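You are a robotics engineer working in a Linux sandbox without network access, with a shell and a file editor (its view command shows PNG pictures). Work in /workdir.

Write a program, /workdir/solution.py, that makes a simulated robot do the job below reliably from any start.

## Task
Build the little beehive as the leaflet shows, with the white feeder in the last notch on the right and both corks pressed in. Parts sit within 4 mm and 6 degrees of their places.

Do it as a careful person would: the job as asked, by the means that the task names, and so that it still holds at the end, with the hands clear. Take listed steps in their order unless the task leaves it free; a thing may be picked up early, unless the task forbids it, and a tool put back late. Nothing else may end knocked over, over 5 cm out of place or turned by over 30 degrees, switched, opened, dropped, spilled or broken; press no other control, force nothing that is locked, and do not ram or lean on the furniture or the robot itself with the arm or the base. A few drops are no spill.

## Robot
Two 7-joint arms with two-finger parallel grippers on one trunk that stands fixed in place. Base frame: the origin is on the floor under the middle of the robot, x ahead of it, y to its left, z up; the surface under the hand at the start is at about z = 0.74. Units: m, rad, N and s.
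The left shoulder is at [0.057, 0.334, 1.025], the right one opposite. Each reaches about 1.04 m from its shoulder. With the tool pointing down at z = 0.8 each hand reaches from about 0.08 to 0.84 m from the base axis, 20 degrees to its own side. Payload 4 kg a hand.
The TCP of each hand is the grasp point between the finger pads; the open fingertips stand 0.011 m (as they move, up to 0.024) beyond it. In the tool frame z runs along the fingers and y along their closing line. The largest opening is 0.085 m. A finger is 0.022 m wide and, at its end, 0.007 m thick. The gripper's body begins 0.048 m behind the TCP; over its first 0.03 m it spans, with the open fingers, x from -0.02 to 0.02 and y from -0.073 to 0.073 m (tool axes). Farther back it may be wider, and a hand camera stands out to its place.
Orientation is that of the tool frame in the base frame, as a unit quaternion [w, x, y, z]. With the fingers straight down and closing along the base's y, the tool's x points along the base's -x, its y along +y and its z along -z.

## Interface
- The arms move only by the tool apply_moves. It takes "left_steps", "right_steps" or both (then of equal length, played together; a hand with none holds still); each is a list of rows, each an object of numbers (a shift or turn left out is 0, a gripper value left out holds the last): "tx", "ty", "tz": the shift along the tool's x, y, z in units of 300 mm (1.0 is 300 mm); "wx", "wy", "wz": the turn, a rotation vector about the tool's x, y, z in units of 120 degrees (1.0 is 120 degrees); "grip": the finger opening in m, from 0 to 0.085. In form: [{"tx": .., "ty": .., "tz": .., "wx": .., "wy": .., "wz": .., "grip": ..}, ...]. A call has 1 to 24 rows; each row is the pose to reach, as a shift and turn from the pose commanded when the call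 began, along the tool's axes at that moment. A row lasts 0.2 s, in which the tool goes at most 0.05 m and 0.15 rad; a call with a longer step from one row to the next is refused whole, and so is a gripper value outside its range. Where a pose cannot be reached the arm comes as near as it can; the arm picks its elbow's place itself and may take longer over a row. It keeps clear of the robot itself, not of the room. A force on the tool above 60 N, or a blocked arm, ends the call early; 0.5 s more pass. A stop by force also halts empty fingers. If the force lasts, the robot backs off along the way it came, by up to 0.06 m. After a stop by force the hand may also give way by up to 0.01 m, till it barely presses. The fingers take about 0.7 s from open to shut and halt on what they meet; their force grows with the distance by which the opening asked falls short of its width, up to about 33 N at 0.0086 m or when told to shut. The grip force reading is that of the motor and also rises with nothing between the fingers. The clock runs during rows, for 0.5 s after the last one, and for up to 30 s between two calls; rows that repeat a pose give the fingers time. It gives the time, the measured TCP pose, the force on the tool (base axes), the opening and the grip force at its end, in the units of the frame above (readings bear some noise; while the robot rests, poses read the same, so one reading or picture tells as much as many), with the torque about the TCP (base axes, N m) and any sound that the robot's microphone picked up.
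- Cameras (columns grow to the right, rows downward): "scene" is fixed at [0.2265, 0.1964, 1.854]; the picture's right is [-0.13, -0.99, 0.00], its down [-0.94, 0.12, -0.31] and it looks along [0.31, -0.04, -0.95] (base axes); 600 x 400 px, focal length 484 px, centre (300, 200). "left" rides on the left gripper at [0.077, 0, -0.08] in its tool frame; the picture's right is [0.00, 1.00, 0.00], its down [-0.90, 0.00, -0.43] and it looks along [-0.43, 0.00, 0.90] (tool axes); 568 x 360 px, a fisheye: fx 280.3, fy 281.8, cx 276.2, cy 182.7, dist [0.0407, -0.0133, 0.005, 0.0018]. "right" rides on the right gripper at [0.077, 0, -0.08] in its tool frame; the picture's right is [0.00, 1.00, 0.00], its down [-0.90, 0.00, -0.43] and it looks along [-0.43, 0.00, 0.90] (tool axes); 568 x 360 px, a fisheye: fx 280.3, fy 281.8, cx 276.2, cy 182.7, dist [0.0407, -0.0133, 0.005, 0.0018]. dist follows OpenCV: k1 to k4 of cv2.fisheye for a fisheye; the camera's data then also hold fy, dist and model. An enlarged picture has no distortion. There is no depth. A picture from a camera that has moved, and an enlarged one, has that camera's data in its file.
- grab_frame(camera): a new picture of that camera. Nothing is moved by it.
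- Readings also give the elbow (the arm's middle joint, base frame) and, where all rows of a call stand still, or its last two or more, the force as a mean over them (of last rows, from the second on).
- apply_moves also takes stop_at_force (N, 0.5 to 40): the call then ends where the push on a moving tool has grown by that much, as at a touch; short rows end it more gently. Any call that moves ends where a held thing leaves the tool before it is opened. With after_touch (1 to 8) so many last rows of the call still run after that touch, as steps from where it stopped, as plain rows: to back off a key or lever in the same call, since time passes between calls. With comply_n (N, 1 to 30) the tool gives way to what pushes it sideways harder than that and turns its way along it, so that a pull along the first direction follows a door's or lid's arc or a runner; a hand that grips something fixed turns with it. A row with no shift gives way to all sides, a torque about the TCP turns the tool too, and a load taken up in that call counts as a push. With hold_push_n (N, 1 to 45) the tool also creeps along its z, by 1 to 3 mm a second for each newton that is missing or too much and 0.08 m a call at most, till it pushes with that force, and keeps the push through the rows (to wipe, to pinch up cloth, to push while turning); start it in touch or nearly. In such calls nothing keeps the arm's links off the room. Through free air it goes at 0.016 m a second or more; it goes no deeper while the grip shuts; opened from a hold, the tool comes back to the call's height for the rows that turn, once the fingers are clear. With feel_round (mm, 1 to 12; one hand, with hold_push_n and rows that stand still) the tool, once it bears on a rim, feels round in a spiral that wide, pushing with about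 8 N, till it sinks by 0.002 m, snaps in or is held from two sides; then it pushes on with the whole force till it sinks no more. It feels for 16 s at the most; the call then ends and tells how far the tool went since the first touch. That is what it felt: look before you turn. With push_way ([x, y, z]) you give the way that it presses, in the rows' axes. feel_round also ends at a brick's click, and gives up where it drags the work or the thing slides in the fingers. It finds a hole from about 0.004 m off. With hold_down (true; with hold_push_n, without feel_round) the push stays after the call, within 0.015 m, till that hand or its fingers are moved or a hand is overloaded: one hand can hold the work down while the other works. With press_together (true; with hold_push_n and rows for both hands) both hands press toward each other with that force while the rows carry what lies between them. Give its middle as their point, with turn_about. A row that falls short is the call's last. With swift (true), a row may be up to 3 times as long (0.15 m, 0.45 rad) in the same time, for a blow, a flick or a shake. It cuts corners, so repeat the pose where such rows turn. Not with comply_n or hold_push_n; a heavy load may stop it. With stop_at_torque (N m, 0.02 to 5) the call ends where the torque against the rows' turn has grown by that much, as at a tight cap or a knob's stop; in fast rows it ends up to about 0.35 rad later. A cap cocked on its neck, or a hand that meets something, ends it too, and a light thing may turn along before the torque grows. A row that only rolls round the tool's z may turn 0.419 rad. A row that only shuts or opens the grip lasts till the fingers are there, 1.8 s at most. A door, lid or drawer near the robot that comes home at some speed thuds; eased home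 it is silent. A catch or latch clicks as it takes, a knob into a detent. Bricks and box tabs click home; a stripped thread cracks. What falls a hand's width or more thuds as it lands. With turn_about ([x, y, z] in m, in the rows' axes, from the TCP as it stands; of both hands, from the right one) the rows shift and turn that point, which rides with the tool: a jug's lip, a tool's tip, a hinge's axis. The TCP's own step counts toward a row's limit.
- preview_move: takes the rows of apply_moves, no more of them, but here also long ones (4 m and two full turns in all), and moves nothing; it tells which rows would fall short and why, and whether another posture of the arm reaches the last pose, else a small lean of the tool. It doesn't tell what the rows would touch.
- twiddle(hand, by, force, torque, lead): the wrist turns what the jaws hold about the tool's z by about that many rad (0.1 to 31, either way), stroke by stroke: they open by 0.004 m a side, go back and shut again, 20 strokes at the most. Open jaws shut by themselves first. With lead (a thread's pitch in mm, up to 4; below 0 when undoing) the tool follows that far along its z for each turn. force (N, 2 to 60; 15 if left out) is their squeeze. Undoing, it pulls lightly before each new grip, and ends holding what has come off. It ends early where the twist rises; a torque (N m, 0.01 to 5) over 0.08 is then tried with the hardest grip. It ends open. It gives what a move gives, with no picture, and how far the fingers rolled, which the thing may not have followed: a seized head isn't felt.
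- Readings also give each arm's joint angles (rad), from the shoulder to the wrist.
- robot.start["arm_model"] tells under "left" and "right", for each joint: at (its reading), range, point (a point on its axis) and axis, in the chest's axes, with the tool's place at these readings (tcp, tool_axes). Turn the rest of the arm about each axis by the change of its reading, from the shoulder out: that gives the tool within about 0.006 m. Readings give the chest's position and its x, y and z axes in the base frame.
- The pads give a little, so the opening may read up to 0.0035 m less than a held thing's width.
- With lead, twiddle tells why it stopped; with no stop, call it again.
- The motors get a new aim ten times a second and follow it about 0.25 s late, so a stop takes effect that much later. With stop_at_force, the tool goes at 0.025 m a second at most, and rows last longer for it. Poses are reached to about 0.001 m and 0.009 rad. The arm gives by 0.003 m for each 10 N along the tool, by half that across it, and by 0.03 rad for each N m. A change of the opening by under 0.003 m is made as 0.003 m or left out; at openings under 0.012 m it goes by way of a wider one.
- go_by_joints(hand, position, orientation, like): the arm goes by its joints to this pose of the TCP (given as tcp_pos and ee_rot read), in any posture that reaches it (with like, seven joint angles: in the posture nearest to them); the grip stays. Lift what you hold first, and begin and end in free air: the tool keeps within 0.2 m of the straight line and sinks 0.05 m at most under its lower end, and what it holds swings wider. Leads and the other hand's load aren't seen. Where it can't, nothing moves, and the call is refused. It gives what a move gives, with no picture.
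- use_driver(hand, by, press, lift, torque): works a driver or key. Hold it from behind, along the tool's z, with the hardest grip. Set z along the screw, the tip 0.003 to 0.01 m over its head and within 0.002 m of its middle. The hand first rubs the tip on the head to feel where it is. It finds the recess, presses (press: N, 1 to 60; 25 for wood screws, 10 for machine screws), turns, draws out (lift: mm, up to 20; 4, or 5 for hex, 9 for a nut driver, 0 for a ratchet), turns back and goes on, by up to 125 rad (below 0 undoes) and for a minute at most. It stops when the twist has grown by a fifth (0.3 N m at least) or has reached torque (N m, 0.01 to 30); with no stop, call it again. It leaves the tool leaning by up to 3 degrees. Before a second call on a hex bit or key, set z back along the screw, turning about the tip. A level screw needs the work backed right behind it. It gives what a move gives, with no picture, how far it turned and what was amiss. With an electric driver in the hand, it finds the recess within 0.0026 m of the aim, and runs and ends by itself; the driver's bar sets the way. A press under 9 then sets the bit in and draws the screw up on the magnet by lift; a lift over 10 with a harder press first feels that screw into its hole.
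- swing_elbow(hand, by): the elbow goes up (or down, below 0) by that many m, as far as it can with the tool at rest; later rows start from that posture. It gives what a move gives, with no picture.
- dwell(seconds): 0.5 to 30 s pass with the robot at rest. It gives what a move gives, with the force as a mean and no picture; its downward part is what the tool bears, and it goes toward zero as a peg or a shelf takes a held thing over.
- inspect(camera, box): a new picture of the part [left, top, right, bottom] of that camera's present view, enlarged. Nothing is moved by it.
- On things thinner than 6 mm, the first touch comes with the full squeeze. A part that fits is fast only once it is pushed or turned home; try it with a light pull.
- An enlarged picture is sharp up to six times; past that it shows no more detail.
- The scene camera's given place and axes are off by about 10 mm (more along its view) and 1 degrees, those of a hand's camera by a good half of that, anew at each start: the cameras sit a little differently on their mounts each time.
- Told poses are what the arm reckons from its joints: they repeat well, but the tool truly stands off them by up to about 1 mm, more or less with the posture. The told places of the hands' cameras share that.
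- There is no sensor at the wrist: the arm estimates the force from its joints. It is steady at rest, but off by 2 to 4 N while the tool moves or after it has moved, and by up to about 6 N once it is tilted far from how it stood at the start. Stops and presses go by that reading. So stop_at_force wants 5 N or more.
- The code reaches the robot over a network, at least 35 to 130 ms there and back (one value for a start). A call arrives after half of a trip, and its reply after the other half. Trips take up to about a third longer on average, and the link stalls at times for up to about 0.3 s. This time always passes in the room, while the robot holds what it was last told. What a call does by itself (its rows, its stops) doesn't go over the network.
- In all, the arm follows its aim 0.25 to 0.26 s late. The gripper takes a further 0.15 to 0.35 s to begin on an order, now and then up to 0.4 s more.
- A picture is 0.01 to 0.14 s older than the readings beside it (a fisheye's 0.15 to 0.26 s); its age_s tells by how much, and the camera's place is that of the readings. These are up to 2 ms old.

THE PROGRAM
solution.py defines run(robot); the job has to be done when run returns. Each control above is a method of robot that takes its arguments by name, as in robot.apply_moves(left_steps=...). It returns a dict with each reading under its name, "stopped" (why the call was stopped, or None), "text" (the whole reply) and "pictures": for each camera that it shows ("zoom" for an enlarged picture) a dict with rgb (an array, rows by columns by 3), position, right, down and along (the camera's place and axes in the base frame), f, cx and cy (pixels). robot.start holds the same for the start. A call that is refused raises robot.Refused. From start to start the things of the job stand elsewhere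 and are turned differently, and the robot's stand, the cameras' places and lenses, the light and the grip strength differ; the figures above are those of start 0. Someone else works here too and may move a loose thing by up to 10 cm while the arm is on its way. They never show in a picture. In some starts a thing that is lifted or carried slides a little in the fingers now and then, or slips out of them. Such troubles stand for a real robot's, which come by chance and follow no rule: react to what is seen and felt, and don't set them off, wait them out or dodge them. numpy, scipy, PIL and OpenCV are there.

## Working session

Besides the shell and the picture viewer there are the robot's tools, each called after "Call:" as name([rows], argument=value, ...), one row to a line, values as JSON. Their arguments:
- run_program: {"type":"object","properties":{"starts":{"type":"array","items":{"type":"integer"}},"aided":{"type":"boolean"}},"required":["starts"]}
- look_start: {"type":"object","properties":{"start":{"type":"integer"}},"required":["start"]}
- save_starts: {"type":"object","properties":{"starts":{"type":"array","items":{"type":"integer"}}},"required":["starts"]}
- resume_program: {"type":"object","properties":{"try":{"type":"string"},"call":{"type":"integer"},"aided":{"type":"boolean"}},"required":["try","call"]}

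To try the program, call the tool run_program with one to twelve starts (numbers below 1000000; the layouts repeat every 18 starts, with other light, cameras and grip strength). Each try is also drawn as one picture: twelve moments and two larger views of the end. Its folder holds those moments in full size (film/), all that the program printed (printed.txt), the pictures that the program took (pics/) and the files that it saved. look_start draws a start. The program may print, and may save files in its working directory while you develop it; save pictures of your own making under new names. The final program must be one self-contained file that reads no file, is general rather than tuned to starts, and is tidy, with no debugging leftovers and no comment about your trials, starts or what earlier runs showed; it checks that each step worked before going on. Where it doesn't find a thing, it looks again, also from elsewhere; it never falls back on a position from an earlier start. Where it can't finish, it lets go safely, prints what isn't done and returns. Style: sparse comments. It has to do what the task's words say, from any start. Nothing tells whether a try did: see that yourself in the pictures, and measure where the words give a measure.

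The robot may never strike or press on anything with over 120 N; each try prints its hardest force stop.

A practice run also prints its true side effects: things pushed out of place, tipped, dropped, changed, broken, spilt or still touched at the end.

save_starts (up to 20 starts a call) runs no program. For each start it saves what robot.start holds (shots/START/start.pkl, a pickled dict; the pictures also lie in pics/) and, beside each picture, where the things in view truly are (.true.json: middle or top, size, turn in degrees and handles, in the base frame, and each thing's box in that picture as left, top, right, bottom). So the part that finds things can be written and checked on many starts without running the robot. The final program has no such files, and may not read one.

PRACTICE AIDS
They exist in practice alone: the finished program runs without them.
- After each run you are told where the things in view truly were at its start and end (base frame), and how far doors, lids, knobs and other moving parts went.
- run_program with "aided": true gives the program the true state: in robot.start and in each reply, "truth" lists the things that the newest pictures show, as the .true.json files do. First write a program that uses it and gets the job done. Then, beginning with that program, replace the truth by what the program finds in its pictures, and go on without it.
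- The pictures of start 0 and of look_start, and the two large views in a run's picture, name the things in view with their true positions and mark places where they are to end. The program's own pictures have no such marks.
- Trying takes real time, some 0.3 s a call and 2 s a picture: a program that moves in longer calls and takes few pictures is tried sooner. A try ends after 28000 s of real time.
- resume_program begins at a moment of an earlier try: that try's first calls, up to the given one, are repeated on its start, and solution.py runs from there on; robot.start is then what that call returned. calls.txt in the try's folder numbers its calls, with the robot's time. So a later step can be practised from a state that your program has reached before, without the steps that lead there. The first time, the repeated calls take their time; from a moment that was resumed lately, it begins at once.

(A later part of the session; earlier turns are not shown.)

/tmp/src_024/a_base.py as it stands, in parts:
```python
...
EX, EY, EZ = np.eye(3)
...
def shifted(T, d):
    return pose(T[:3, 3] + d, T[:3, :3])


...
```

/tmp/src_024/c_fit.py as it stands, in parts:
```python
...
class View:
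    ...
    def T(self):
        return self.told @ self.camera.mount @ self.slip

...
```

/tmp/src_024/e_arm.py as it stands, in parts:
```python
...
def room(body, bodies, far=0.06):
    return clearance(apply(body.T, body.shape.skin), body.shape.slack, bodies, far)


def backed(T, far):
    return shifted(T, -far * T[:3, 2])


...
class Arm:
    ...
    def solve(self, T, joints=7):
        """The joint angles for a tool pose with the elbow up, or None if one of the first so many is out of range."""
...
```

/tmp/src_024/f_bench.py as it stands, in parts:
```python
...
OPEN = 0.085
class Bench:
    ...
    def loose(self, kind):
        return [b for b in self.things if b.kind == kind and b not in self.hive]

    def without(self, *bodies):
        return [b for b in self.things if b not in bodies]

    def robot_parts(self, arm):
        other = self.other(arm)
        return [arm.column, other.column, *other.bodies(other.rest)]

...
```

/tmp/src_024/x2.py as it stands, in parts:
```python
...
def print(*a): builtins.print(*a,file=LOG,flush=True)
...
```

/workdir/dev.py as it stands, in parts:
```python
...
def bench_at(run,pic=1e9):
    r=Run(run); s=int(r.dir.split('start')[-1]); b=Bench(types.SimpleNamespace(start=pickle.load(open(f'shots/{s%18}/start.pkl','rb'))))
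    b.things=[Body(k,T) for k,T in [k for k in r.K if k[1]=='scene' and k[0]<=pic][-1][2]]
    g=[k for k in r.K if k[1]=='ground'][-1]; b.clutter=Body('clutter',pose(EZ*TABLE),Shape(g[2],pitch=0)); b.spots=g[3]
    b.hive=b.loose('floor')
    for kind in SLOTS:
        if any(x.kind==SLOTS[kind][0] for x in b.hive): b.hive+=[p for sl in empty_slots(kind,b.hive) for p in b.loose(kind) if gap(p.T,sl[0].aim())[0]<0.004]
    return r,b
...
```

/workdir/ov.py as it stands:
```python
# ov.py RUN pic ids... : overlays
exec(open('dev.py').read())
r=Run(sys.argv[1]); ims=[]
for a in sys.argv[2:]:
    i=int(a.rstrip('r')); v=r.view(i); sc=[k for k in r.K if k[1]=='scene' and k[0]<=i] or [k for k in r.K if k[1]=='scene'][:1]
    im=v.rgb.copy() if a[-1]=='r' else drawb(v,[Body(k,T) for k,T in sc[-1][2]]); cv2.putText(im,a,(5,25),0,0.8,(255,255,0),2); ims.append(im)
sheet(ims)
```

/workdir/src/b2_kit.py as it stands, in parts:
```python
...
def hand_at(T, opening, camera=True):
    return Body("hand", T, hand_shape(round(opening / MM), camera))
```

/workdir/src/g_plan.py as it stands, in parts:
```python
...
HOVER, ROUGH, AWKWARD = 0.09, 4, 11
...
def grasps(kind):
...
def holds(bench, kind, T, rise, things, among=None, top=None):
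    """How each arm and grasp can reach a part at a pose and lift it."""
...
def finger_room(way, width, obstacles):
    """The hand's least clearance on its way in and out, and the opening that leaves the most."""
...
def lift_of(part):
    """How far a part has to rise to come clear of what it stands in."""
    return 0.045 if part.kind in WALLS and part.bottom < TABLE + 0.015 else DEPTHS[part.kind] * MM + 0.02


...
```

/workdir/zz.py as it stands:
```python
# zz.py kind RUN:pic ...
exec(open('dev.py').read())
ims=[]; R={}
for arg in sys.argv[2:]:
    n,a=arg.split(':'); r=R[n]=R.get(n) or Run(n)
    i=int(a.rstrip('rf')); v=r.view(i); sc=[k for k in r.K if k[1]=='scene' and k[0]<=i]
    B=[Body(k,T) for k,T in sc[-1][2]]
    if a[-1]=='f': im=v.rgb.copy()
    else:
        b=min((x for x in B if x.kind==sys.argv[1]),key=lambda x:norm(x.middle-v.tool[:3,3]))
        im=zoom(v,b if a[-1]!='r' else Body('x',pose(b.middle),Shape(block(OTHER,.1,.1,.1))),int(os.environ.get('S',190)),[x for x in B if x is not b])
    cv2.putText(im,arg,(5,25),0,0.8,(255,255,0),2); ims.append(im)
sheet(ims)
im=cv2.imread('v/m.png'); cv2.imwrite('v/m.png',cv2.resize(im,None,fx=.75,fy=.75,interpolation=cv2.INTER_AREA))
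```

View /workdir/v/m.png

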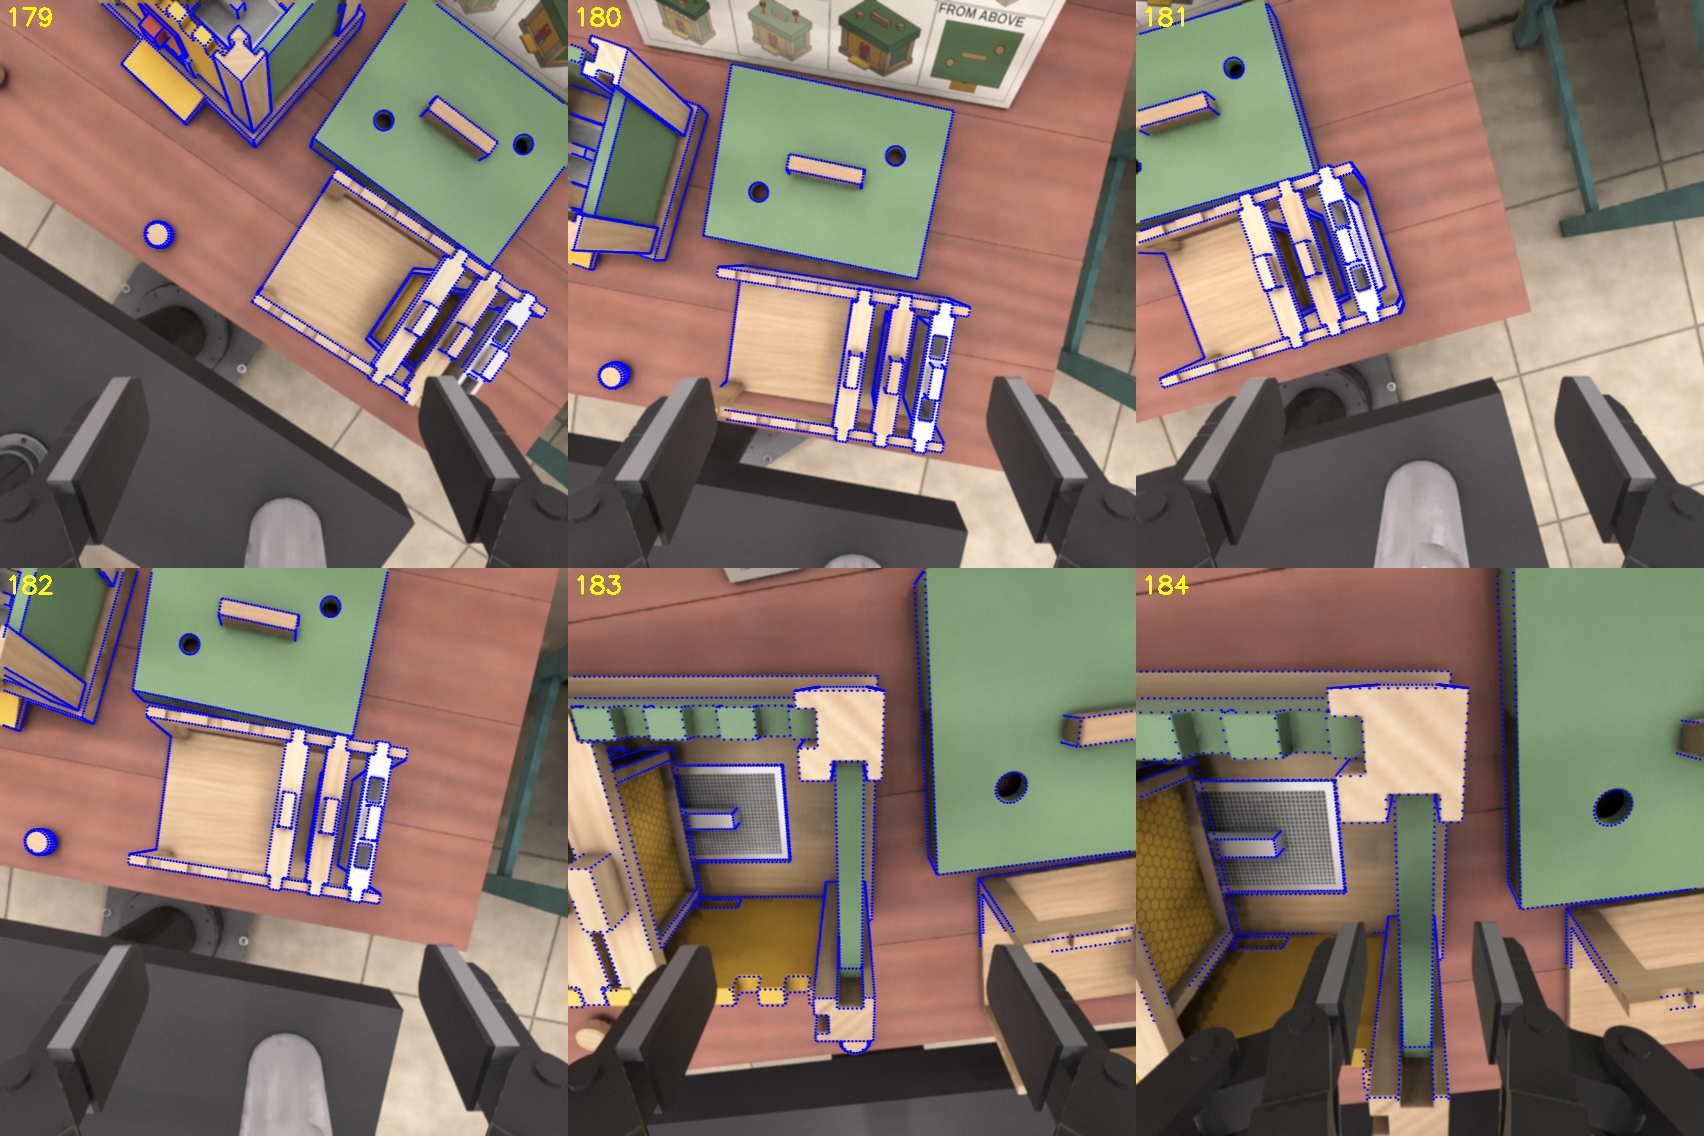

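```bash
cd /workdir && grep -E 'SITS side' runs/025_start245/log.txt;  sed -n '/pic 182$/,/pic 215$/p' runs/025_start245/log.txt | grep -v -E ' (jgo) |pic' | cut -c1-135 | head -75
```

```text
SITS side 1.1 0.88 427.3 [-0.6 -0.5 -0.7] [0. 0. 0.]
SITS side 1.5 0.88 476.6 [-0.4 -0.7 -1.2] [ 0.1  0.  -0. ]
search frame [0.76]
audit side 0.21700355419831935 0.897984108955092 (0.006290191306649528, 0.008337439383291918)
recount []
JOB side [ 0.532 -0.027  0.815] to floor right 1.1 0.012 [1. 0.]
spot side 0.86 [-1.1 -0.   0.3] [0.1 0.  0. ]
   #583 1013s/1448 r grip 0.036 [533.2 -25.5 943.9] F [-1.2 -0.1 -0.4] o 0.0355
   #584 1016s/1449 r move stop_at_f=7.0 [531.6 -26.2 893.8] F [-0.6  0.1  0.9] o 0.0355
spot side 0.87 [-0.2 -0.   0.1] [ 0.   0.  -0.1]
   #586 1017s/1452 r move stop_at_f=7.0 [531.7 -26.2 888.5] F [-0.8  0.2  0.4] o 0.0355
   #587 1019s/1453 r move stop_at_f=7.0 [531.4 -26.5 866.1] F [-0.6  0.4  0.1] o 0.0355
   #588 1021s/1454 r move stop_at_f=7.0 [531.1 -26.6 854.3] F [-1.1  0.2  0.3] o 0.0355
   #589 1022s/1455 r grip 0.000 [531.  -26.1 854.4] F [-0.6  1.2 -0.3] o 0.0121
   #590 1027s/1462 r move stop_at_f=12 [530.8 -26.  970.6] F [-1.5  0.2 -1.1] o 0.0121
   #591 1029s/1463 r move stop_at_f=12 [530.6 -25.9 994.5] F [-0.6  1.  -3.2] o 0.0121
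   #592 1030s/1463 r move [ 527.   -24.4 1005. ] F [-1.  -0.9 -1.6] o 0.0121
   host 0.68 [ 0.1  0.  -0.9] [ 0.2 -0.1  0. ]
   held 0.46 [-0.3 -0.8  0.1] [ 0.1 -0.   0. ] off [  0.2  -0.2 150.3] [-0.1  0.   0. ]
   #594 1032s/1467 r move stop_at_f=7.0 [526.9 -24.9 983.2] F [-0.2 -0.3 -1.5] o 0.0121
   host 0.7 [-0.1  0.1  0.1] [-0.  0. -0.]
   held 0.48 [0.2 0.3 0.2] [-0.1 -0.  -0. ] off [  0.4  -0.5 128.6] [-0.2 -0.   0. ]
   #596 1034s/1469 r move stop_at_f=7.0 [526.8 -24.4 978.1] F [-0.9 -0.3 -0.2] o 0.0121
   host 0.7 [-0.4  0.   0.1] [ 0.  0. -0.]
   held 0.52 [ 0.2 -0.3  0. ] [ 0.1 -0.   0. ] off [  0.9  -0.4 123.4] [-0.2 -0.   0. ]
   #598 1035s/1472 r move stop_at_f=7.0 [526.  -23.8 978.2] F [-0.7 -0.6 -0.4] o 0.0121
   host 0.7 [ 0.2 -0.1 -0.2] [-0.  0.  0.]
   held 0.47 [-0.2 -0.  -0.2] [-0.  0. -0.] off [ -0.3   0.2 123.6] [-0.2 -0.  -0. ]
   #600 1036s/1475 r move stop_at_f=7.0 [526.  -24.9 977.7] F [-1.   0.5  0.1] o 0.0121
   host 0.7 [-0.  -0.  -0.1] [-0.  0. -0.]
   held 0.46 [0.1 0.5 0.1] [-0. -0.  0.] off [ -0.2  -0.3 123.2] [-0.2 -0.   0. ]
   #602 1039s/1479 r move stop_at_f=7.0 [527.  -25.1 969.6] F [ 0.  -0.2  4.7] o 0.0121
   host 0.61 [ 0.3 -0.2  1.1] [-0.  -0.2  0.3]
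   held 0.49 [-0.4 -0.2 -0.9] [ 0.  -0.  -0.1] off [ -0.3   0.3 113.1] [ 0.3  0.4 -0.3]
   #604 1042s/1485 r move stop_at_f=7.0 [529.8 -25.6 944.2] F [4. 1. 5.] o 0.0121
SLID side [-0.1  1.   9.7] [-0.   0.1  0.1]
   host 0.56 [-0.9  0.2 -0.1] [ 0.   0.1 -0.2]
   held 0.66 [ 0.2 -0.4 -9. ] [ 0.   0.  -0.1] off [ 4.7 -0.3 78.8] [ 0.5 -0.4 -0.1]
RETRY side 0.07884872188222247
   #606 1046s/1492 r move stop_at_f=15 [ 528.9  -25.9 1014.3] F [-1.   1.  -2.7] o 0.0121
SLID side [ 0.6 -0.4  0. ] [-0.  0.  0.]
   host 0.51 [ 0.6 -0.3 -0.2] [-0.   0.  -0.1]
   held 0.58 [ 0.7  0.3 -0. ] [-0. -0. -0.] off [  3.9   0.3 149.2] [ 0.8 -0.5  0.2]
   #608 1047s/1496 r move stop_at_f=7.0 [ 526.5  -25.2 1014.1] F [-0.6  0.5 -2.1] o 0.0121
   host 0.51 [ 0.   0.3 -0.3] [ 0.  0. -0.]
   held 0.54 [ 0.   0.2 -0.2] [-0.  0. -0.] off [  0.6  -0.4 149.1] [-0.  -0.  -0.1]
   #610 1050s/1501 r move stop_at_f=7.0 [526.  -24.8 993. ] F [-1.6 -0.4 -0.7] o 0.0121
   host 0.52 [-0.1 -0.   0.2] [ 0. -0.  0.]
   held 0.54 [ 0.2 -0.2 -0.2] [-0. -0.  0.] off [  0.4  -0.2 127.6] [-0.  -0.  -0.2]
   #612 1051s/1505 r move stop_at_f=7.0 [525.9 -25.  988.4] F [-0.2  0.2 -0.3] o 0.0121
   host 0.53 [-0.3 -0.1 -0.1] [-0.  0. -0.]
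   held 0.59 [ 0.1 -0.1 -0.2] [-0. -0. -0.] off [  0.6  -0.4 122.8] [-0.  -0.1 -0.1]
   #614 1054s/1509 r move stop_at_f=7.0 [525.2 -25.6 977.7] F [-1.4  1.5 -1.4] o 0.0121
   host 0.52 [ 0.3 -0.2  0.2] [-0. -0.  0.]
   held 0.59 [0.  0.2 0.2] [-0.  0.  0.] off [ -0.3  -0.6 112.2] [ 0.  -0.1 -0.2]
   #616 1056s/1513 r move stop_at_f=7.0 [525.7 -25.2 950. ] F [-0.3  1.5 -0.5] o 0.0121
   host 0.55 [0.  0.4 0.5] [ 0. -0.  0.]
   held 0.55 [-0.3  0.1  0.3] [0.  0.1 0. ] off [-0.2 -0.5 84.2] [-0.  -0.  -0.2]
   #618 1058s/1518 r move stop_at_f=7.0 [528.1 -25.  927.9] F [ 2.1 -0.3  3.8] o 0.0121
   host 0.5 [ 0.1 -0.2 -0.3] [-0.  -0.1  0. ]
   held 0.56 [-0.1 -0.4  0.2] [ 0.1 -0.  -0. ] off [ 1.9  0.  62.6] [ 0.4  0.2 -0. ]
   #620 1061s/1524 r move stop_at_f=7.0 [527.7 -25.2 913.4] F [1.2 0.2 0.1] o 0.0121 STOP stopped in row 6 (right hand): the force on t
RETRY side 0.04812435076273158
   #621 1066s/1528 r move stop_at_f=15 [ 525.2  -24.7 1014.5] F [-0.4  0.3 -3.2] o 0.0121
SLID side [10.   0.  -5.1] [  0.  -36.1   0. ]
   host 0.27 [-0.  -0.3 -0.7] [0. 0. 0.]
TROUBLE the floor is not where it was
   #623 1067s/1532 r move [ 523.3  -24.4 1049.2] F [-1.2  0.  -2.3] o 0.0121
   #625 1071s/1535 r move [ 519.9  -23.7 1001.1] F [-0.4  0.5 -1.5] o 0.0121
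   held 0.75 [-0.3 -0.1  0.2] [0. 0. 0.] off [ -0.5   0.2 149.5] [-0.   0.1  0.2]
   #627 1074s/1540 r move stop_at_f=7.0 [519.7 -23.7 980.4] F [-0.7 -1.3 -1.3] o 0.0121
   held 0.77 [ 0.3  0.  -0.1] [-0. -0.  0.] off [ -0.5   0.  128.7] [-0.1  0.1  0.1]
   #629 1075s/1543 r move stop_at_f=7.0 [520.1 -23.8 975. ] F [-0.1 -1.6 -0.9] o 0.0121
   held 0.74 [-0.2  0.1 -0. ] [-0.  0. -0.] off [ -0.3   0.2 123.3] [-0.   0.1  0.2]
   #631 1078s/1548 r move stop_at_f=7.0 [520.2 -24.  963.4] F [-1.1  0.  -1.4] o 0.0121
   held 0.77 [-0.4  0.1  0.6] [-0. -0.  0.] off [ -0.5   0.1 112.2] [-0.   0.1  0.1]
   #633 1080s/1552 r move stop_at_f=7.0 [521.1 -24.  936. ] F [-0.4  0.3 -1.2] o 0.0121
```

```bash
cd /workdir && cat > t68.py <<'E'
import glob,re,numpy as np,collections
rows=[]
for f in sorted(glob.glob('runs/02[245]_*/log.txt')):
    job=None
    for l in open(f):
        if l.startswith('JOB'): job=dict(run=f.split('/')[1],kind=l.split()[1],to=l.split(' to ')[1].strip(),held=[],pic=pic+1); rows.append(job)
        elif ' pic ' in l: pic=int(l.split()[-1])
        elif job and l.startswith('   held'): job['held'].append(float(l.split()[1]))
by=collections.defaultdict(list)
for j in rows:
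    if len(j['held'])>2: by[j['kind']].append((max(j['held'][:3]),j['run'][4:],j['pic']))
for k,v in by.items(): print(k,len(v),np.median([x[0] for x in v]),sorted(v)[:5])
E
timeout 100 python3 -u t68.py; timeout 100 python3 ov.py 025_start245 185 185r 78
```

```text
screen 32 0.88 [(0.79, 'start248', 22), (0.8, 'start220', 22), (0.8, 'start222', 28), (0.83, 'start0', 30), (0.84, 'start5', 29)]
post 136 0.88 [(0.66, 'start216', 51), (0.72, 'start247', 36), (0.77, 'start217', 67), (0.78, 'start216', 58), (0.78, 'start217', 74)]
side 64 0.87 [(0.52, 'start245', 183), (0.73, 'start240', 88), (0.81, 'start225', 88), (0.83, 'start236', 79), (0.83, 'start244', 63)]
back 31 0.83 [(0.72, 'start239', 108), (0.75, 'start244', 90), (0.75, 'start8', 179), (0.77, 'start230', 92), (0.79, 'start227', 84)]
front 31 0.87 [(0.78, 'start248', 105), (0.82, 'start227', 99), (0.83, 'start241', 114), (0.83, 'start250', 101), (0.85, 'start245', 101)]
gate 72 0.86 [(0.59, 'start250', 143), (0.71, 'start16', 131), (0.75, 'start239', 22), (0.75, 'start247', 120), (0.77, 'start228', 22)]
frame 150 0.84 [(0.69, 'start247', 167), (0.7, 'start247', 157), (0.77, 'start220', 141), (0.77, 'start251', 159), (0.78, 'start17', 158)]
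feeder 28 0.79 [(0.7, 'start247', 175), (0.75, 'start16', 211), (0.76, 'start220', 189), (0.77, 'start227', 192), (0.77, 'start244', 209)]
roof 28 0.8 [(0.56, 'start224', 203), (0.58, 'start227', 201), (0.71, 'start240', 210), (0.72, 'start239', 220), (0.72, 'start247', 186)]
cork 59 0.72 [(0.55, 'start8', 296), (0.61, 'start241', 245), (0.62, 'start217', 232), (0.64, 'start239', 237), (0.66, 'start15', 217)]
```

View /workdir/v/m.png

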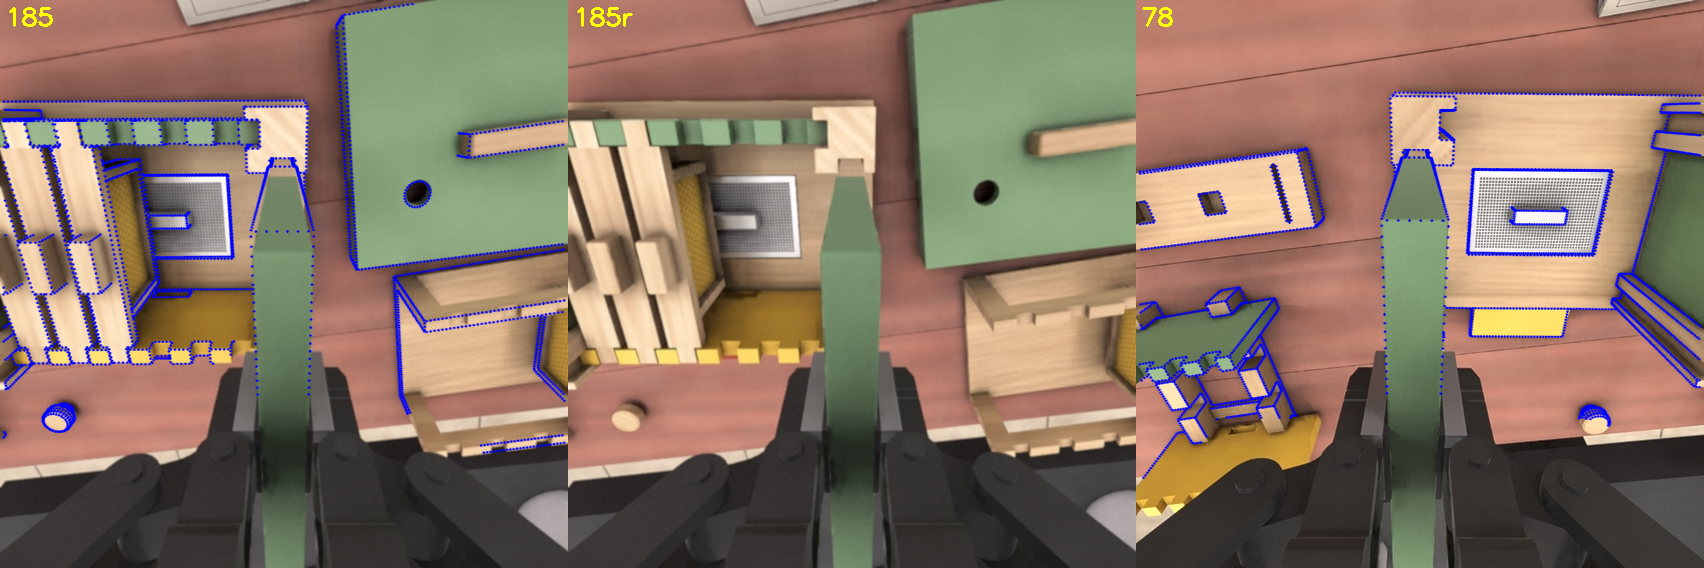

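```bash
cd /workdir && S=220 timeout 100 python3 zz.py post 025_start241:44 025_start244:61 025_start241:45 && cp v/m.png v/m1.png && S=400 timeout 100 python3 zz.py frame 025_start248:177 025_start248:177r 025_start248:169 && cp v/m.png v/m2.png && S=170 timeout 100 python3 zz.py cork 025_start249:217 025_start249:218 025_start249:219 025_start249:220 025_start249:221 025_start249:221r && python3 -c "
import cv2,numpy as np
cv2.imwrite('v/m.png',np.vstack([cv2.imread('v/m1.png'),cv2.imread('v/m2.png'),cv2.imread('v/m.png')]))"; sed -n '/pic 212$/,/pic 222$/p' runs/025_start249/log.txt | grep -v -E ' (jgo) |pic' | cut -c1-135
```

```text
SITS cork 1.6 0.79 1247.2 [0.  0.  1.6] [ 0.  -0.1 -0. ]
JOB cork [0.341 0.191 0.751] to roof right 2.2 0.03 [15. 15.]
   #718 1267s/1707 r move [312.4 190.5 864.1] F [ 1.6  1.4 -0.9] o 0.0852
spot cork 0.63 [0.3 0.9 0.2] [-0. -0. -0.]
   #720 1270s/1711 r grip 0.054 [312.5 190.2 864.2] F [ 1.7  1.4 -1.4] o 0.0544
   #721 1272s/1713 r move stop_at_f=7.0 [326.4 191.1 815.2] F [ 0.9 -0.1 -1.1] o 0.0544
spot cork 0.76 [0.1 0.1 0.1] [0. 0. 0.]
   #723 1274s/1716 r move stop_at_f=7.0 [327.8 191.5 809.5] F [ 1.4 -0.1 -0.7] o 0.0544
   #724 1275s/1717 r move stop_at_f=7.0 [334.  192.2 788. ] F [ 1.9  0.6 -1. ] o 0.0544
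   #725 1277s/1718 r move stop_at_f=7.0 [336.1 192.  776.8] F [ 2.5  0.5 -1. ] o 0.0544
   #726 1278s/1718 r grip 0.000 [336.  191.9 776.7] F [ 2.5  0.5 -1. ] o 0.03
   #727 1280s/1720 r move stop_at_f=12 [336.2 191.6 804.5] F [ 1.8  0.4 -1.7] o 0.03
   #728 1282s/1722 r move [335.7 191.1 965.1] F [ 2.  -0.3 -2.1] o 0.03
   #730 1286s/1726 r move [604.2 -87.  962.6] F [ 0.7 -0.7 -1.2] o 0.03
   host 0.77 [-0.9  1.3 -0.6] [-0.1 -0.1  0.1]
   held 0.69 [-0.  -0.7  0.4] [-0.  -0.3 -0. ] off [ 0.8 -2.6 39. ] [ 0.  -0.1 -0.1]
   #732 1288s/1731 r move stop_at_f=7.0 [603.4 -84.3 940.4] F [ 1.4  0.4 -0.9] o 0.03
   host 0.83 [0.2 0.3 0.3] [-0.  0. -0.]
   held 0.7 [ 0.   0.3 -0.2] [0.  0.1 0. ] off [-0.2  0.1 16.3] [ 0.   0.1 -0.1]
   #734 1290s/1734 r move stop_at_f=7.0 [603.2 -84.  934.4] F [ 1.3  0.2 -1.1] o 0.03
   host 0.83 [0.  0.2 0.3] [ 0. -0. -0.]
   held 0.69 [ 0.2 -0.1  0.1] [-0.  -0.1  0. ] off [-0.3  0.1 10.2] [ 0.   0.  -0.1]
   #736 1293s/1743 r move stop_at_f=7.0 [603.5 -84.4 925. ] F [ 0.7 -0.6 -0.7] o 0.03 STOP stopped in row 12 (right hand): the force on
   down 0.8112494421296246
   host 0.9 [0.2 0.2 0. ] [0.  0.  0.1]
   held 0.71 [-0.2  0.1  0.1] [ 0.   0.2 -0. ] off [-0.2 -0.5  0.9] [ 0.1 -0.  -0.1]
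   #738 1295s/1748 r grip 0.054 [603.6 -84.3 925. ] F [ 1.5  0.2 -1.4] o 0.0544
   #739 1297s/1749 r move stop_at_f=10 [596.2 -84.1 954.6] F [ 2.3 -1.  -1.1] o 0.0544
   #740 1298s/1749 r move [ 580.9  -83.3 1011.2] F [ 2.5 -1.3 -2.1] o 0.0544
   #741 1299s/1750 r grip 0.085 [ 581.   -83.3 1011.6] F [ 2.4 -1.4 -2. ] o 0.0852
SITS cork 7.7 0.54 1299.4 [-0.2 -1.2  7.6] [-0.3  2.5 -0.9]
JOB cork [ 0.609 -0.086  0.906] to roof right 2.1 0.03 [13. 15.]
   #743 1304s/1758 r move [ 586.5  -83.8 1020.3] F [ 2.2 -0.1 -1.5] o 0.0852
spot cork 0.58 [-0.3  0.   0.2] [ 0.  0. -0.]
   #745 1307s/1761 r grip 0.054 [ 586.4  -83.7 1020.2] F [ 2.2 -0.1 -1.5] o 0.0544
   #746 1309s/1763 r move stop_at_f=7.0 [597. -85. 971.] F [ 2.  -0.1 -1.1] o 0.0544
spot cork 0.58 [ 0.6  0.1 -0.1] [-0.  0.  0.]
   #748 1311s/1766 r move stop_at_f=7.0 [599.  -84.6 965.9] F [ 2.3 -0.1 -0.4] o 0.0544
   #749 1313s/1768 r move stop_at_f=7.0 [603.5 -84.7 944.2] F [ 2.7 -0.4 -0.9] o 0.0544
   #750 1315s/1768 r move stop_at_f=7.0 [606.2 -85.4 932.6] F [ 2.7 -1.  -1.4] o 0.0544
   #751 1316s/1771 r grip 0.000 [606.  -83.5 937.6] F [1.7 0.1 3.8] o 0.0
TROUBLE the fingers did not close on the cork
   #752 1318s/1774 r grip 0.054 [605.8 -83.3 936.9] F [ 2.3 -0.5 -1.9] o 0.0548
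   #753 1320s/1775 r move stop_at_f=10 [599.2 -82.6 966.5] F [ 1.7 -1.5 -2.4] o 0.0548
   #754 1321s/1775 r move [ 586.2  -82.4 1024.6] F [ 3.   0.3 -2.9] o 0.0548
   #755 1322s/1776 r grip 0.085 [ 586.4  -82.5 1024.7] F [ 2.9  0.1 -2.3] o 0.0852
```

View /workdir/v/m.png

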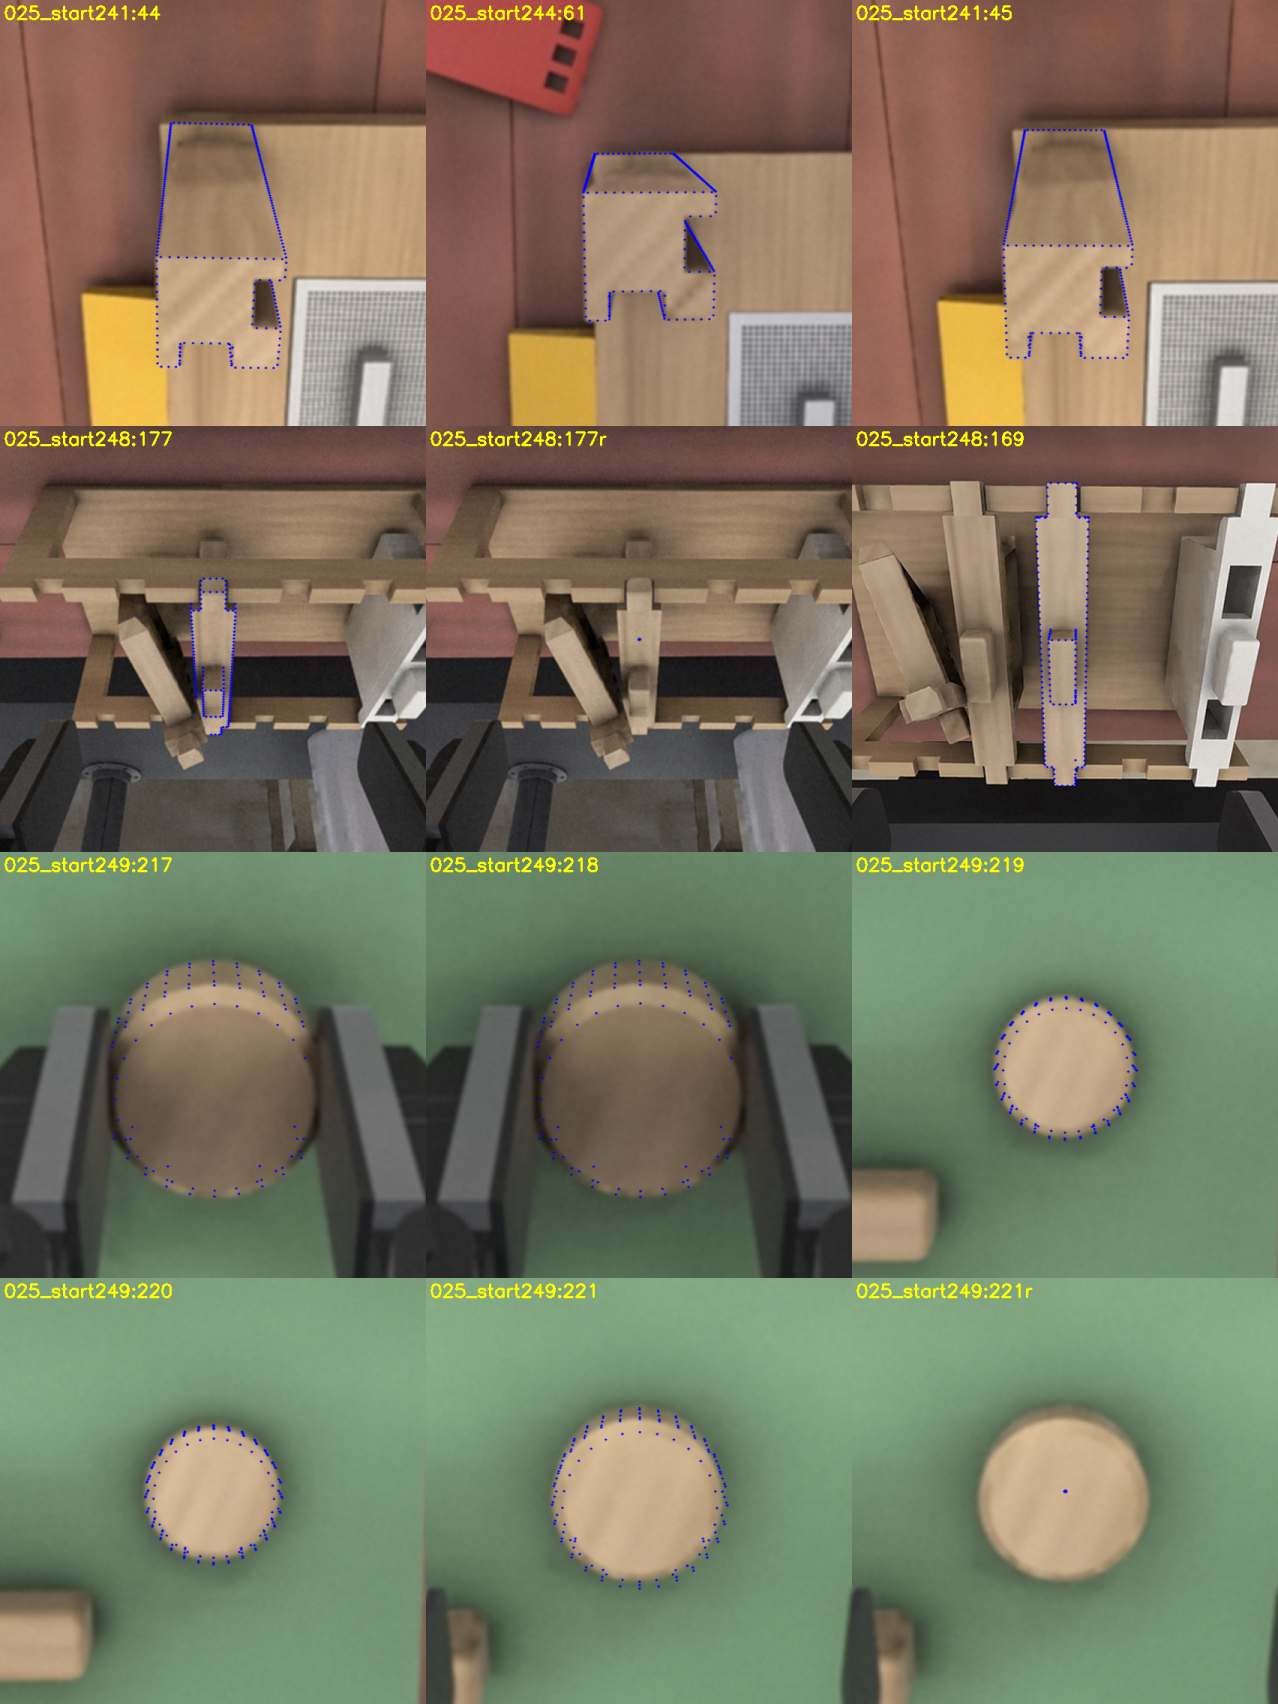

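```bash
cd /workdir && cat > t69.py <<'E'
from dev import *
r,b=bench_at('025_start248',176)
sc=[k for k in r.K if k[1]=='scene' and k[0]<=176][-1]
print([x.kind for x in b.hive])
for f in b.loose('frame'):
    print(f.T.round(3))
    h=holds(b,'frame',f.T,lift_of(f),b.without(f)); print('holds',[(a.name,g.width,round(v.cost,1)) for (a,g),v in h.items()])
    for g in grasps('frame'):
        tool=f.T@g.T
        if tool[2,2]>-.3: continue
        way=[tool,backed(tool,HOVER),shifted(tool,lift_of(f)*EZ)]
        print('  ',round(g.width*1000),round(np.degrees(np.arccos(-g.T[2,2]))),round(np.degrees(np.arccos(-tool[2,2]))),tool[:3,2].round(2),[''.join(str(int(a.solve(w) is not None)) for w in way) for a in b.arms],
          np.round(np.array(finger_room(way,g.width,b.without(f)))*1000,1),[(x.kind,round(room(hand_at(tool,g.width),[x])*1000,1)) for x in b.without(f) if room(hand_at(tool,g.width),[x])<.004],[round(min(room(hand_at(P,OPEN),b.robot_parts(a)) for P in way)*1000) for a in b.arms])
E
timeout 200 python3 -u t69.py; sed -n '/pic 163$/,/pic 165$/p' runs/025_start248/log.txt | cut -c1-170 | tail -9
```

```text
['floor', 'screen', 'post', 'post', 'post', 'post', 'side', 'side', 'back', 'front', 'gate', 'frame', 'frame', 'frame']
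[[-0.02  1.    0.    0.36]
 [-1.   -0.02 -0.   -0.16]
 [-0.   -0.    1.    0.84]
 [ 0.    0.    0.    1.  ]]
holds [('right', 0.022, 6.9), ('right', 0.022, 7.2)]
   12 30 30 [-0.5   0.01 -0.87] ['100', '111'] [0 0] [('frame', -3.1)] [60, 60]
   12 30 30 [-0.5   0.01 -0.87] ['100', '111'] [0 0] [('frame', -3.1)] [60, 60]
   12 15 15 [-0.26  0.01 -0.97] ['111', '111'] [0 0] [('frame', -5.8)] [60, 60]
   12 15 15 [-0.26  0.01 -0.97] ['111', '111'] [0 0] [('frame', -5.8)] [60, 60]
   12 0 0 [-0.  0. -1.] ['111', '111'] [0 0] [('frame', -3.9)] [60, 60]
   12 0 0 [-0.  0. -1.] ['111', '111'] [0 0] [('frame', -3.9)] [60, 60]
   12 15 15 [ 0.26 -0.   -0.97] ['111', '111'] [0 0] [('frame', -4.3)] [60, 60]
   12 15 15 [ 0.26 -0.   -0.97] ['111', '111'] [0 0] [('frame', -4.3)] [60, 60]
   12 30 30 [ 0.5  -0.01 -0.87] ['111', '011'] [0 0] [('frame', -4.4)] [60, 60]
   12 30 30 [ 0.5  -0.01 -0.87] ['111', '011'] [0 0] [('frame', -4.4)] [60, 60]
   12 60 60 [-0.87  0.02 -0.5 ] ['000', '100'] [0 0] [('frame', -2.4)] [60, 60]
   12 60 60 [-0.87  0.02 -0.5 ] ['000', '100'] [0 0] [('frame', -2.4)] [60, 60]
   12 45 45 [-0.71  0.01 -0.71] ['000', '111'] [0 0] [('frame', -2.4)] [60, 60]
   12 45 45 [-0.71  0.01 -0.71] ['000', '111'] [0 0] [('frame', -2.4)] [60, 60]
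   12 45 45 [ 0.71 -0.01 -0.71] ['111', '000'] [0 0] [('frame', -4.3)] [60, 60]
   12 45 45 [ 0.71 -0.01 -0.71] ['111', '000'] [0 0] [('frame', -4.3)] [60, 60]
   12 60 60 [ 0.87 -0.01 -0.5 ] ['111', '000'] [0 0] [('frame', -3.7)] [60, 60]
   12 60 60 [ 0.87 -0.01 -0.5 ] ['111', '000'] [0 0] [('frame', -3.7)] [60, 60]
   32 30 30 [-0.01 -0.5  -0.87] ['111', '111'] [0 0] [('frame', -1.9)] [60, 60]
   32 30 30 [-0.01 -0.5  -0.87] ['111', '111'] [0 0] [('frame', -1.9)] [60, 60]
   32 15 15 [-0.01 -0.26 -0.97] ['111', '111'] [0 0] [('frame', -1.6)] [60, 60]
   32 15 15 [-0.01 -0.26 -0.97] ['111', '111'] [0 0] [('frame', -1.6)] [60, 60]
   32 0 0 [-0.  0. -1.] ['111', '111'] [0 0] [('frame', -2.1)] [60, 60]
   32 0 0 [-0.  0. -1.] ['111', '111'] [0 0] [('frame', -2.1)] [60, 60]
   32 15 15 [ 0.    0.26 -0.97] ['111', '111'] [0 0] [('frame', -2.0)] [60, 60]
   32 15 15 [ 0.    0.26 -0.97] ['111', '111'] [0 0] [('frame', -2.0)] [60, 60]
   32 30 30 [ 0.01  0.5  -0.87] ['000', '111'] [0 0] [('frame', -2.1)] [60, 60]
   32 30 30 [ 0.01  0.5  -0.87] ['000', '111'] [0 0] [('frame', -2.1)] [60, 60]
   32 60 60 [-0.02 -0.87 -0.5 ] ['111', '111'] [0 0] [('frame', -3.5)] [60, 60]
   32 60 60 [-0.02 -0.87 -0.5 ] ['111', '111'] [0 0] [('frame', -3.5)] [60, 60]
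   32 45 45 [-0.01 -0.71 -0.71] ['111', '111'] [0 0] [('frame', -3.7)] [60, 60]
   32 45 45 [-0.01 -0.71 -0.71] ['111', '111'] [0 0] [('frame', -3.7)] [60, 60]
   32 45 45 [ 0.01  0.71 -0.71] ['000', '111'] [0 0] [('frame', -1.6)] [60, 60]
   32 45 45 [ 0.01  0.71 -0.71] ['000', '111'] [0 0] [('frame', -1.6)] [60, 60]
   32 60 60 [ 0.01  0.87 -0.5 ] ['000', '011'] [0 0] [('feeder', -0.7), ('frame', -0.4)] [60, 60]
   32 60 60 [ 0.01  0.87 -0.5 ] ['000', '111'] [0 0] [('feeder', -5.5), ('frame', -0.4)] [60, 60]
   22 25 25 [-0.42  0.01 -0.91] ['100', '111'] [ 0.5 32. ] [('stand', 0.5)] [60, 60]
   22 25 25 [-0.42  0.01 -0.91] ['100', '111'] [ 0.5 32. ] [('stand', 0.5)] [60, 60]
   22 45 45 [-0.71  0.01 -0.71] ['000', '101'] [0 0] [('stand', -1.6)] [60, 60]
   22 45 45 [-0.71  0.01 -0.71] ['000', '101'] [0 0] [('stand', -1.6)] [60, 60]
   22 65 65 [-0.91  0.02 -0.42] ['000', '000'] [0 0] [('roof', 1.1), ('stand', -3.9)] [60, 60]
   22 65 65 [-0.91  0.02 -0.42] ['000', '000'] [0 0] [('stand', -3.9)] [60, 60]
   22 25 25 [ 0.42 -0.01 -0.91] ['111', '001'] [0 0] [('stand', 1.6), ('frame', -4.3)] [60, 60]
   22 25 25 [ 0.42 -0.01 -0.91] ['111', '001'] [0 0] [('stand', 1.6), ('frame', -4.3)] [60, 60]
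   22 45 45 [ 0.71 -0.01 -0.71] ['111', '000'] [0 0] [('stand', -0.5), ('frame', -4.6)] [57, 57]
   22 45 45 [ 0.71 -0.01 -0.71] ['111', '000'] [0 0] [('stand', -0.5), ('frame', -4.6)] [57, 57]
   22 65 65 [ 0.91 -0.02 -0.42] ['111', '000'] [0 0] [('stand', -3.4), ('frame', -2.3)] [44, 44]
   22 65 65 [ 0.91 -0.02 -0.42] ['111', '000'] [0 0] [('stand', -3.4), ('frame', -2.3)] [44, 44]
[[ 0.23  0.44 -0.86  0.32]
 [-0.92 -0.2  -0.35 -0.14]
 [-0.32  0.88  0.36  0.82]
 [ 0.    0.    0.    1.  ]]
holds []
   12 30 41 [ 0.53  0.4  -0.75] ['111', '000'] [0 0] [('stand', -4.0), ('frame', -3.8)] [-55, -30]
   12 30 41 [ 0.53  0.4  -0.75] ['111', '000'] [0 0] [('stand', -4.0), ('frame', -3.8)] [-55, -30]
   12 15 55 [ 0.72  0.39 -0.58] ['111', '000'] [0 0] [('stand', -6.5), ('frame', -4.6)] [-57, -55]
   12 15 55 [ 0.72  0.39 -0.58] ['111', '000'] [0 0] [('stand', -6.5), ('frame', -4.6)] [-57, -55]
   12 0 69 [ 0.87  0.35 -0.36] ['111', '000'] [0 0] [('stand', -7.0), ('frame', -5.0)] [-45, -45]
   12 0 69 [ 0.87  0.35 -0.36] ['111', '000'] [0 0] [('stand', -7.0), ('frame', -5.0)] [-45, -45]
   12 60 20 [ 0.05  0.34 -0.94] ['111', '111'] [0 0] [('stand', 1.5), ('frame', -3.9)] [60, 60]
   12 60 20 [ 0.05  0.34 -0.94] ['111', '111'] [0 0] [('stand', 1.5), ('frame', -3.9)] [60, 60]
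   12 45 29 [ 0.3   0.38 -0.87] ['111', '001'] [0 0] [('stand', 0.8), ('frame', -4.4)] [-3, 49]
   12 45 29 [ 0.3   0.38 -0.87] ['111', '001'] [0 0] [('stand', 0.8), ('frame', -4.4)] [-3, 38]
   32 30 62 [ 0.87 -0.16 -0.47] ['111', '010'] [0 0] [('stand', -4.7), ('frame', -1.3)] [60, 60]
   32 30 62 [ 0.87 -0.16 -0.47] ['111', '010'] [0 0] [('stand', -4.7), ('frame', -1.3)] [60, 60]
   32 15 64 [ 0.9   0.1  -0.43] ['111', '000'] [0 0] [('stand', -5.0), ('frame', -1.7)] [34, 34]
   32 15 64 [ 0.9   0.1  -0.43] ['111', '000'] [0 0] [('stand', -5.0), ('frame', -1.7)] [11, 11]
   32 0 69 [ 0.87  0.35 -0.36] ['111', '000'] [0 0] [('stand', -5.0), ('frame', -2.2)] [-44, -44]
   32 0 69 [ 0.87  0.35 -0.36] ['111', '000'] [0 0] [('stand', -5.0), ('frame', -2.2)] [-44, -44]
   32 60 63 [ 0.63 -0.62 -0.46] ['101', '111'] [0 0] [('stand', -6.6), ('frame', 0.8)] [60, 60]
   32 60 63 [ 0.63 -0.62 -0.46] ['101', '111'] [0 0] [('stand', -6.6), ('frame', 0.8)] [60, 60]
   32 45 61 [ 0.78 -0.4  -0.48] ['111', '111'] [0 0] [('stand', -4.8), ('frame', -0.0)] [60, 60]
   32 45 61 [ 0.78 -0.4  -0.48] ['111', '111'] [0 0] [('stand', -4.8), ('frame', -0.0)] [60, 60]
   22 25 46 [ 0.6  0.4 -0.7] ['111', '000'] [0 0] [('frame', -3.1)] [-55, -11]
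   22 25 46 [ 0.6  0.4 -0.7] ['111', '000'] [0 0] [('frame', -3.1)] [-55, -11]
   22 45 29 [ 0.3   0.38 -0.87] ['111', '011'] [0 0] [('frame', -2.2)] [39, 60]
   22 45 29 [ 0.3   0.38 -0.87] ['111', '011'] [0 0] [('frame', -2.2)] [39, 60]
   22 65 19 [-0.04  0.32 -0.95] ['101', '111'] [ 0.1 46. ] [('frame', 0.1)] [60, 60]
   22 65 19 [-0.04  0.32 -0.95] ['101', '111'] [ 0.1 46. ] [('frame', 0.1)] [60, 60]
   #526 914s/1360 l move stop_at_f=10 [ 360.  -202.8  930.8] F [-1.6 -0.4  0. ] o 0.016
   #527 916s/1360 l move [ 359.9 -202.9  990.1] F [-1.3 -0.7  0.1] o 0.016
   #528 917s/1361 l grip 0.085 [ 360.2 -203.2  990. ] F [-1.7 -0.8  0. ] o 0.0853
   #529 920s/1362 l jgo [ 562.7  179.6 1051.4] F [-1.  -0.8 -0.2] o 0.0853 q [ 0.3   0.53  0.03  1.12 -0.02  1.5  -1.02]
   #530 923s/1364 l jgo [ 434.9  523.8 1087.8] F [ 0.  -0.7  0.2] o 0.0853 q [-0.46  0.26  0.03  1.42 -0.01  1.46 -1.02]
   #531 925s/1365 l jgo [ 160.2  625.8 1095.2] F [-0.4 -0.7 -0.6] o 0.0853 q [-1.05 -0.    0.2   1.7  -0.    1.44 -1.03]
   #532 928s/1367 r jgo [ 375.2 -405.7 1093.6] F [ 0.  -1.4  0.1] o 0.0853 q [-0.06 -0.1   0.18  1.82 -0.    1.25  0.03]
   #533 931s/1368 r jgo [ 297.6  -94.1 1098.4] F [ 0.4 -0.3  0.1] o 0.0853 q [ 0.74 -0.2  -0.03  1.92 -0.01  1.06  0.01]
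   #534 pic 165
```

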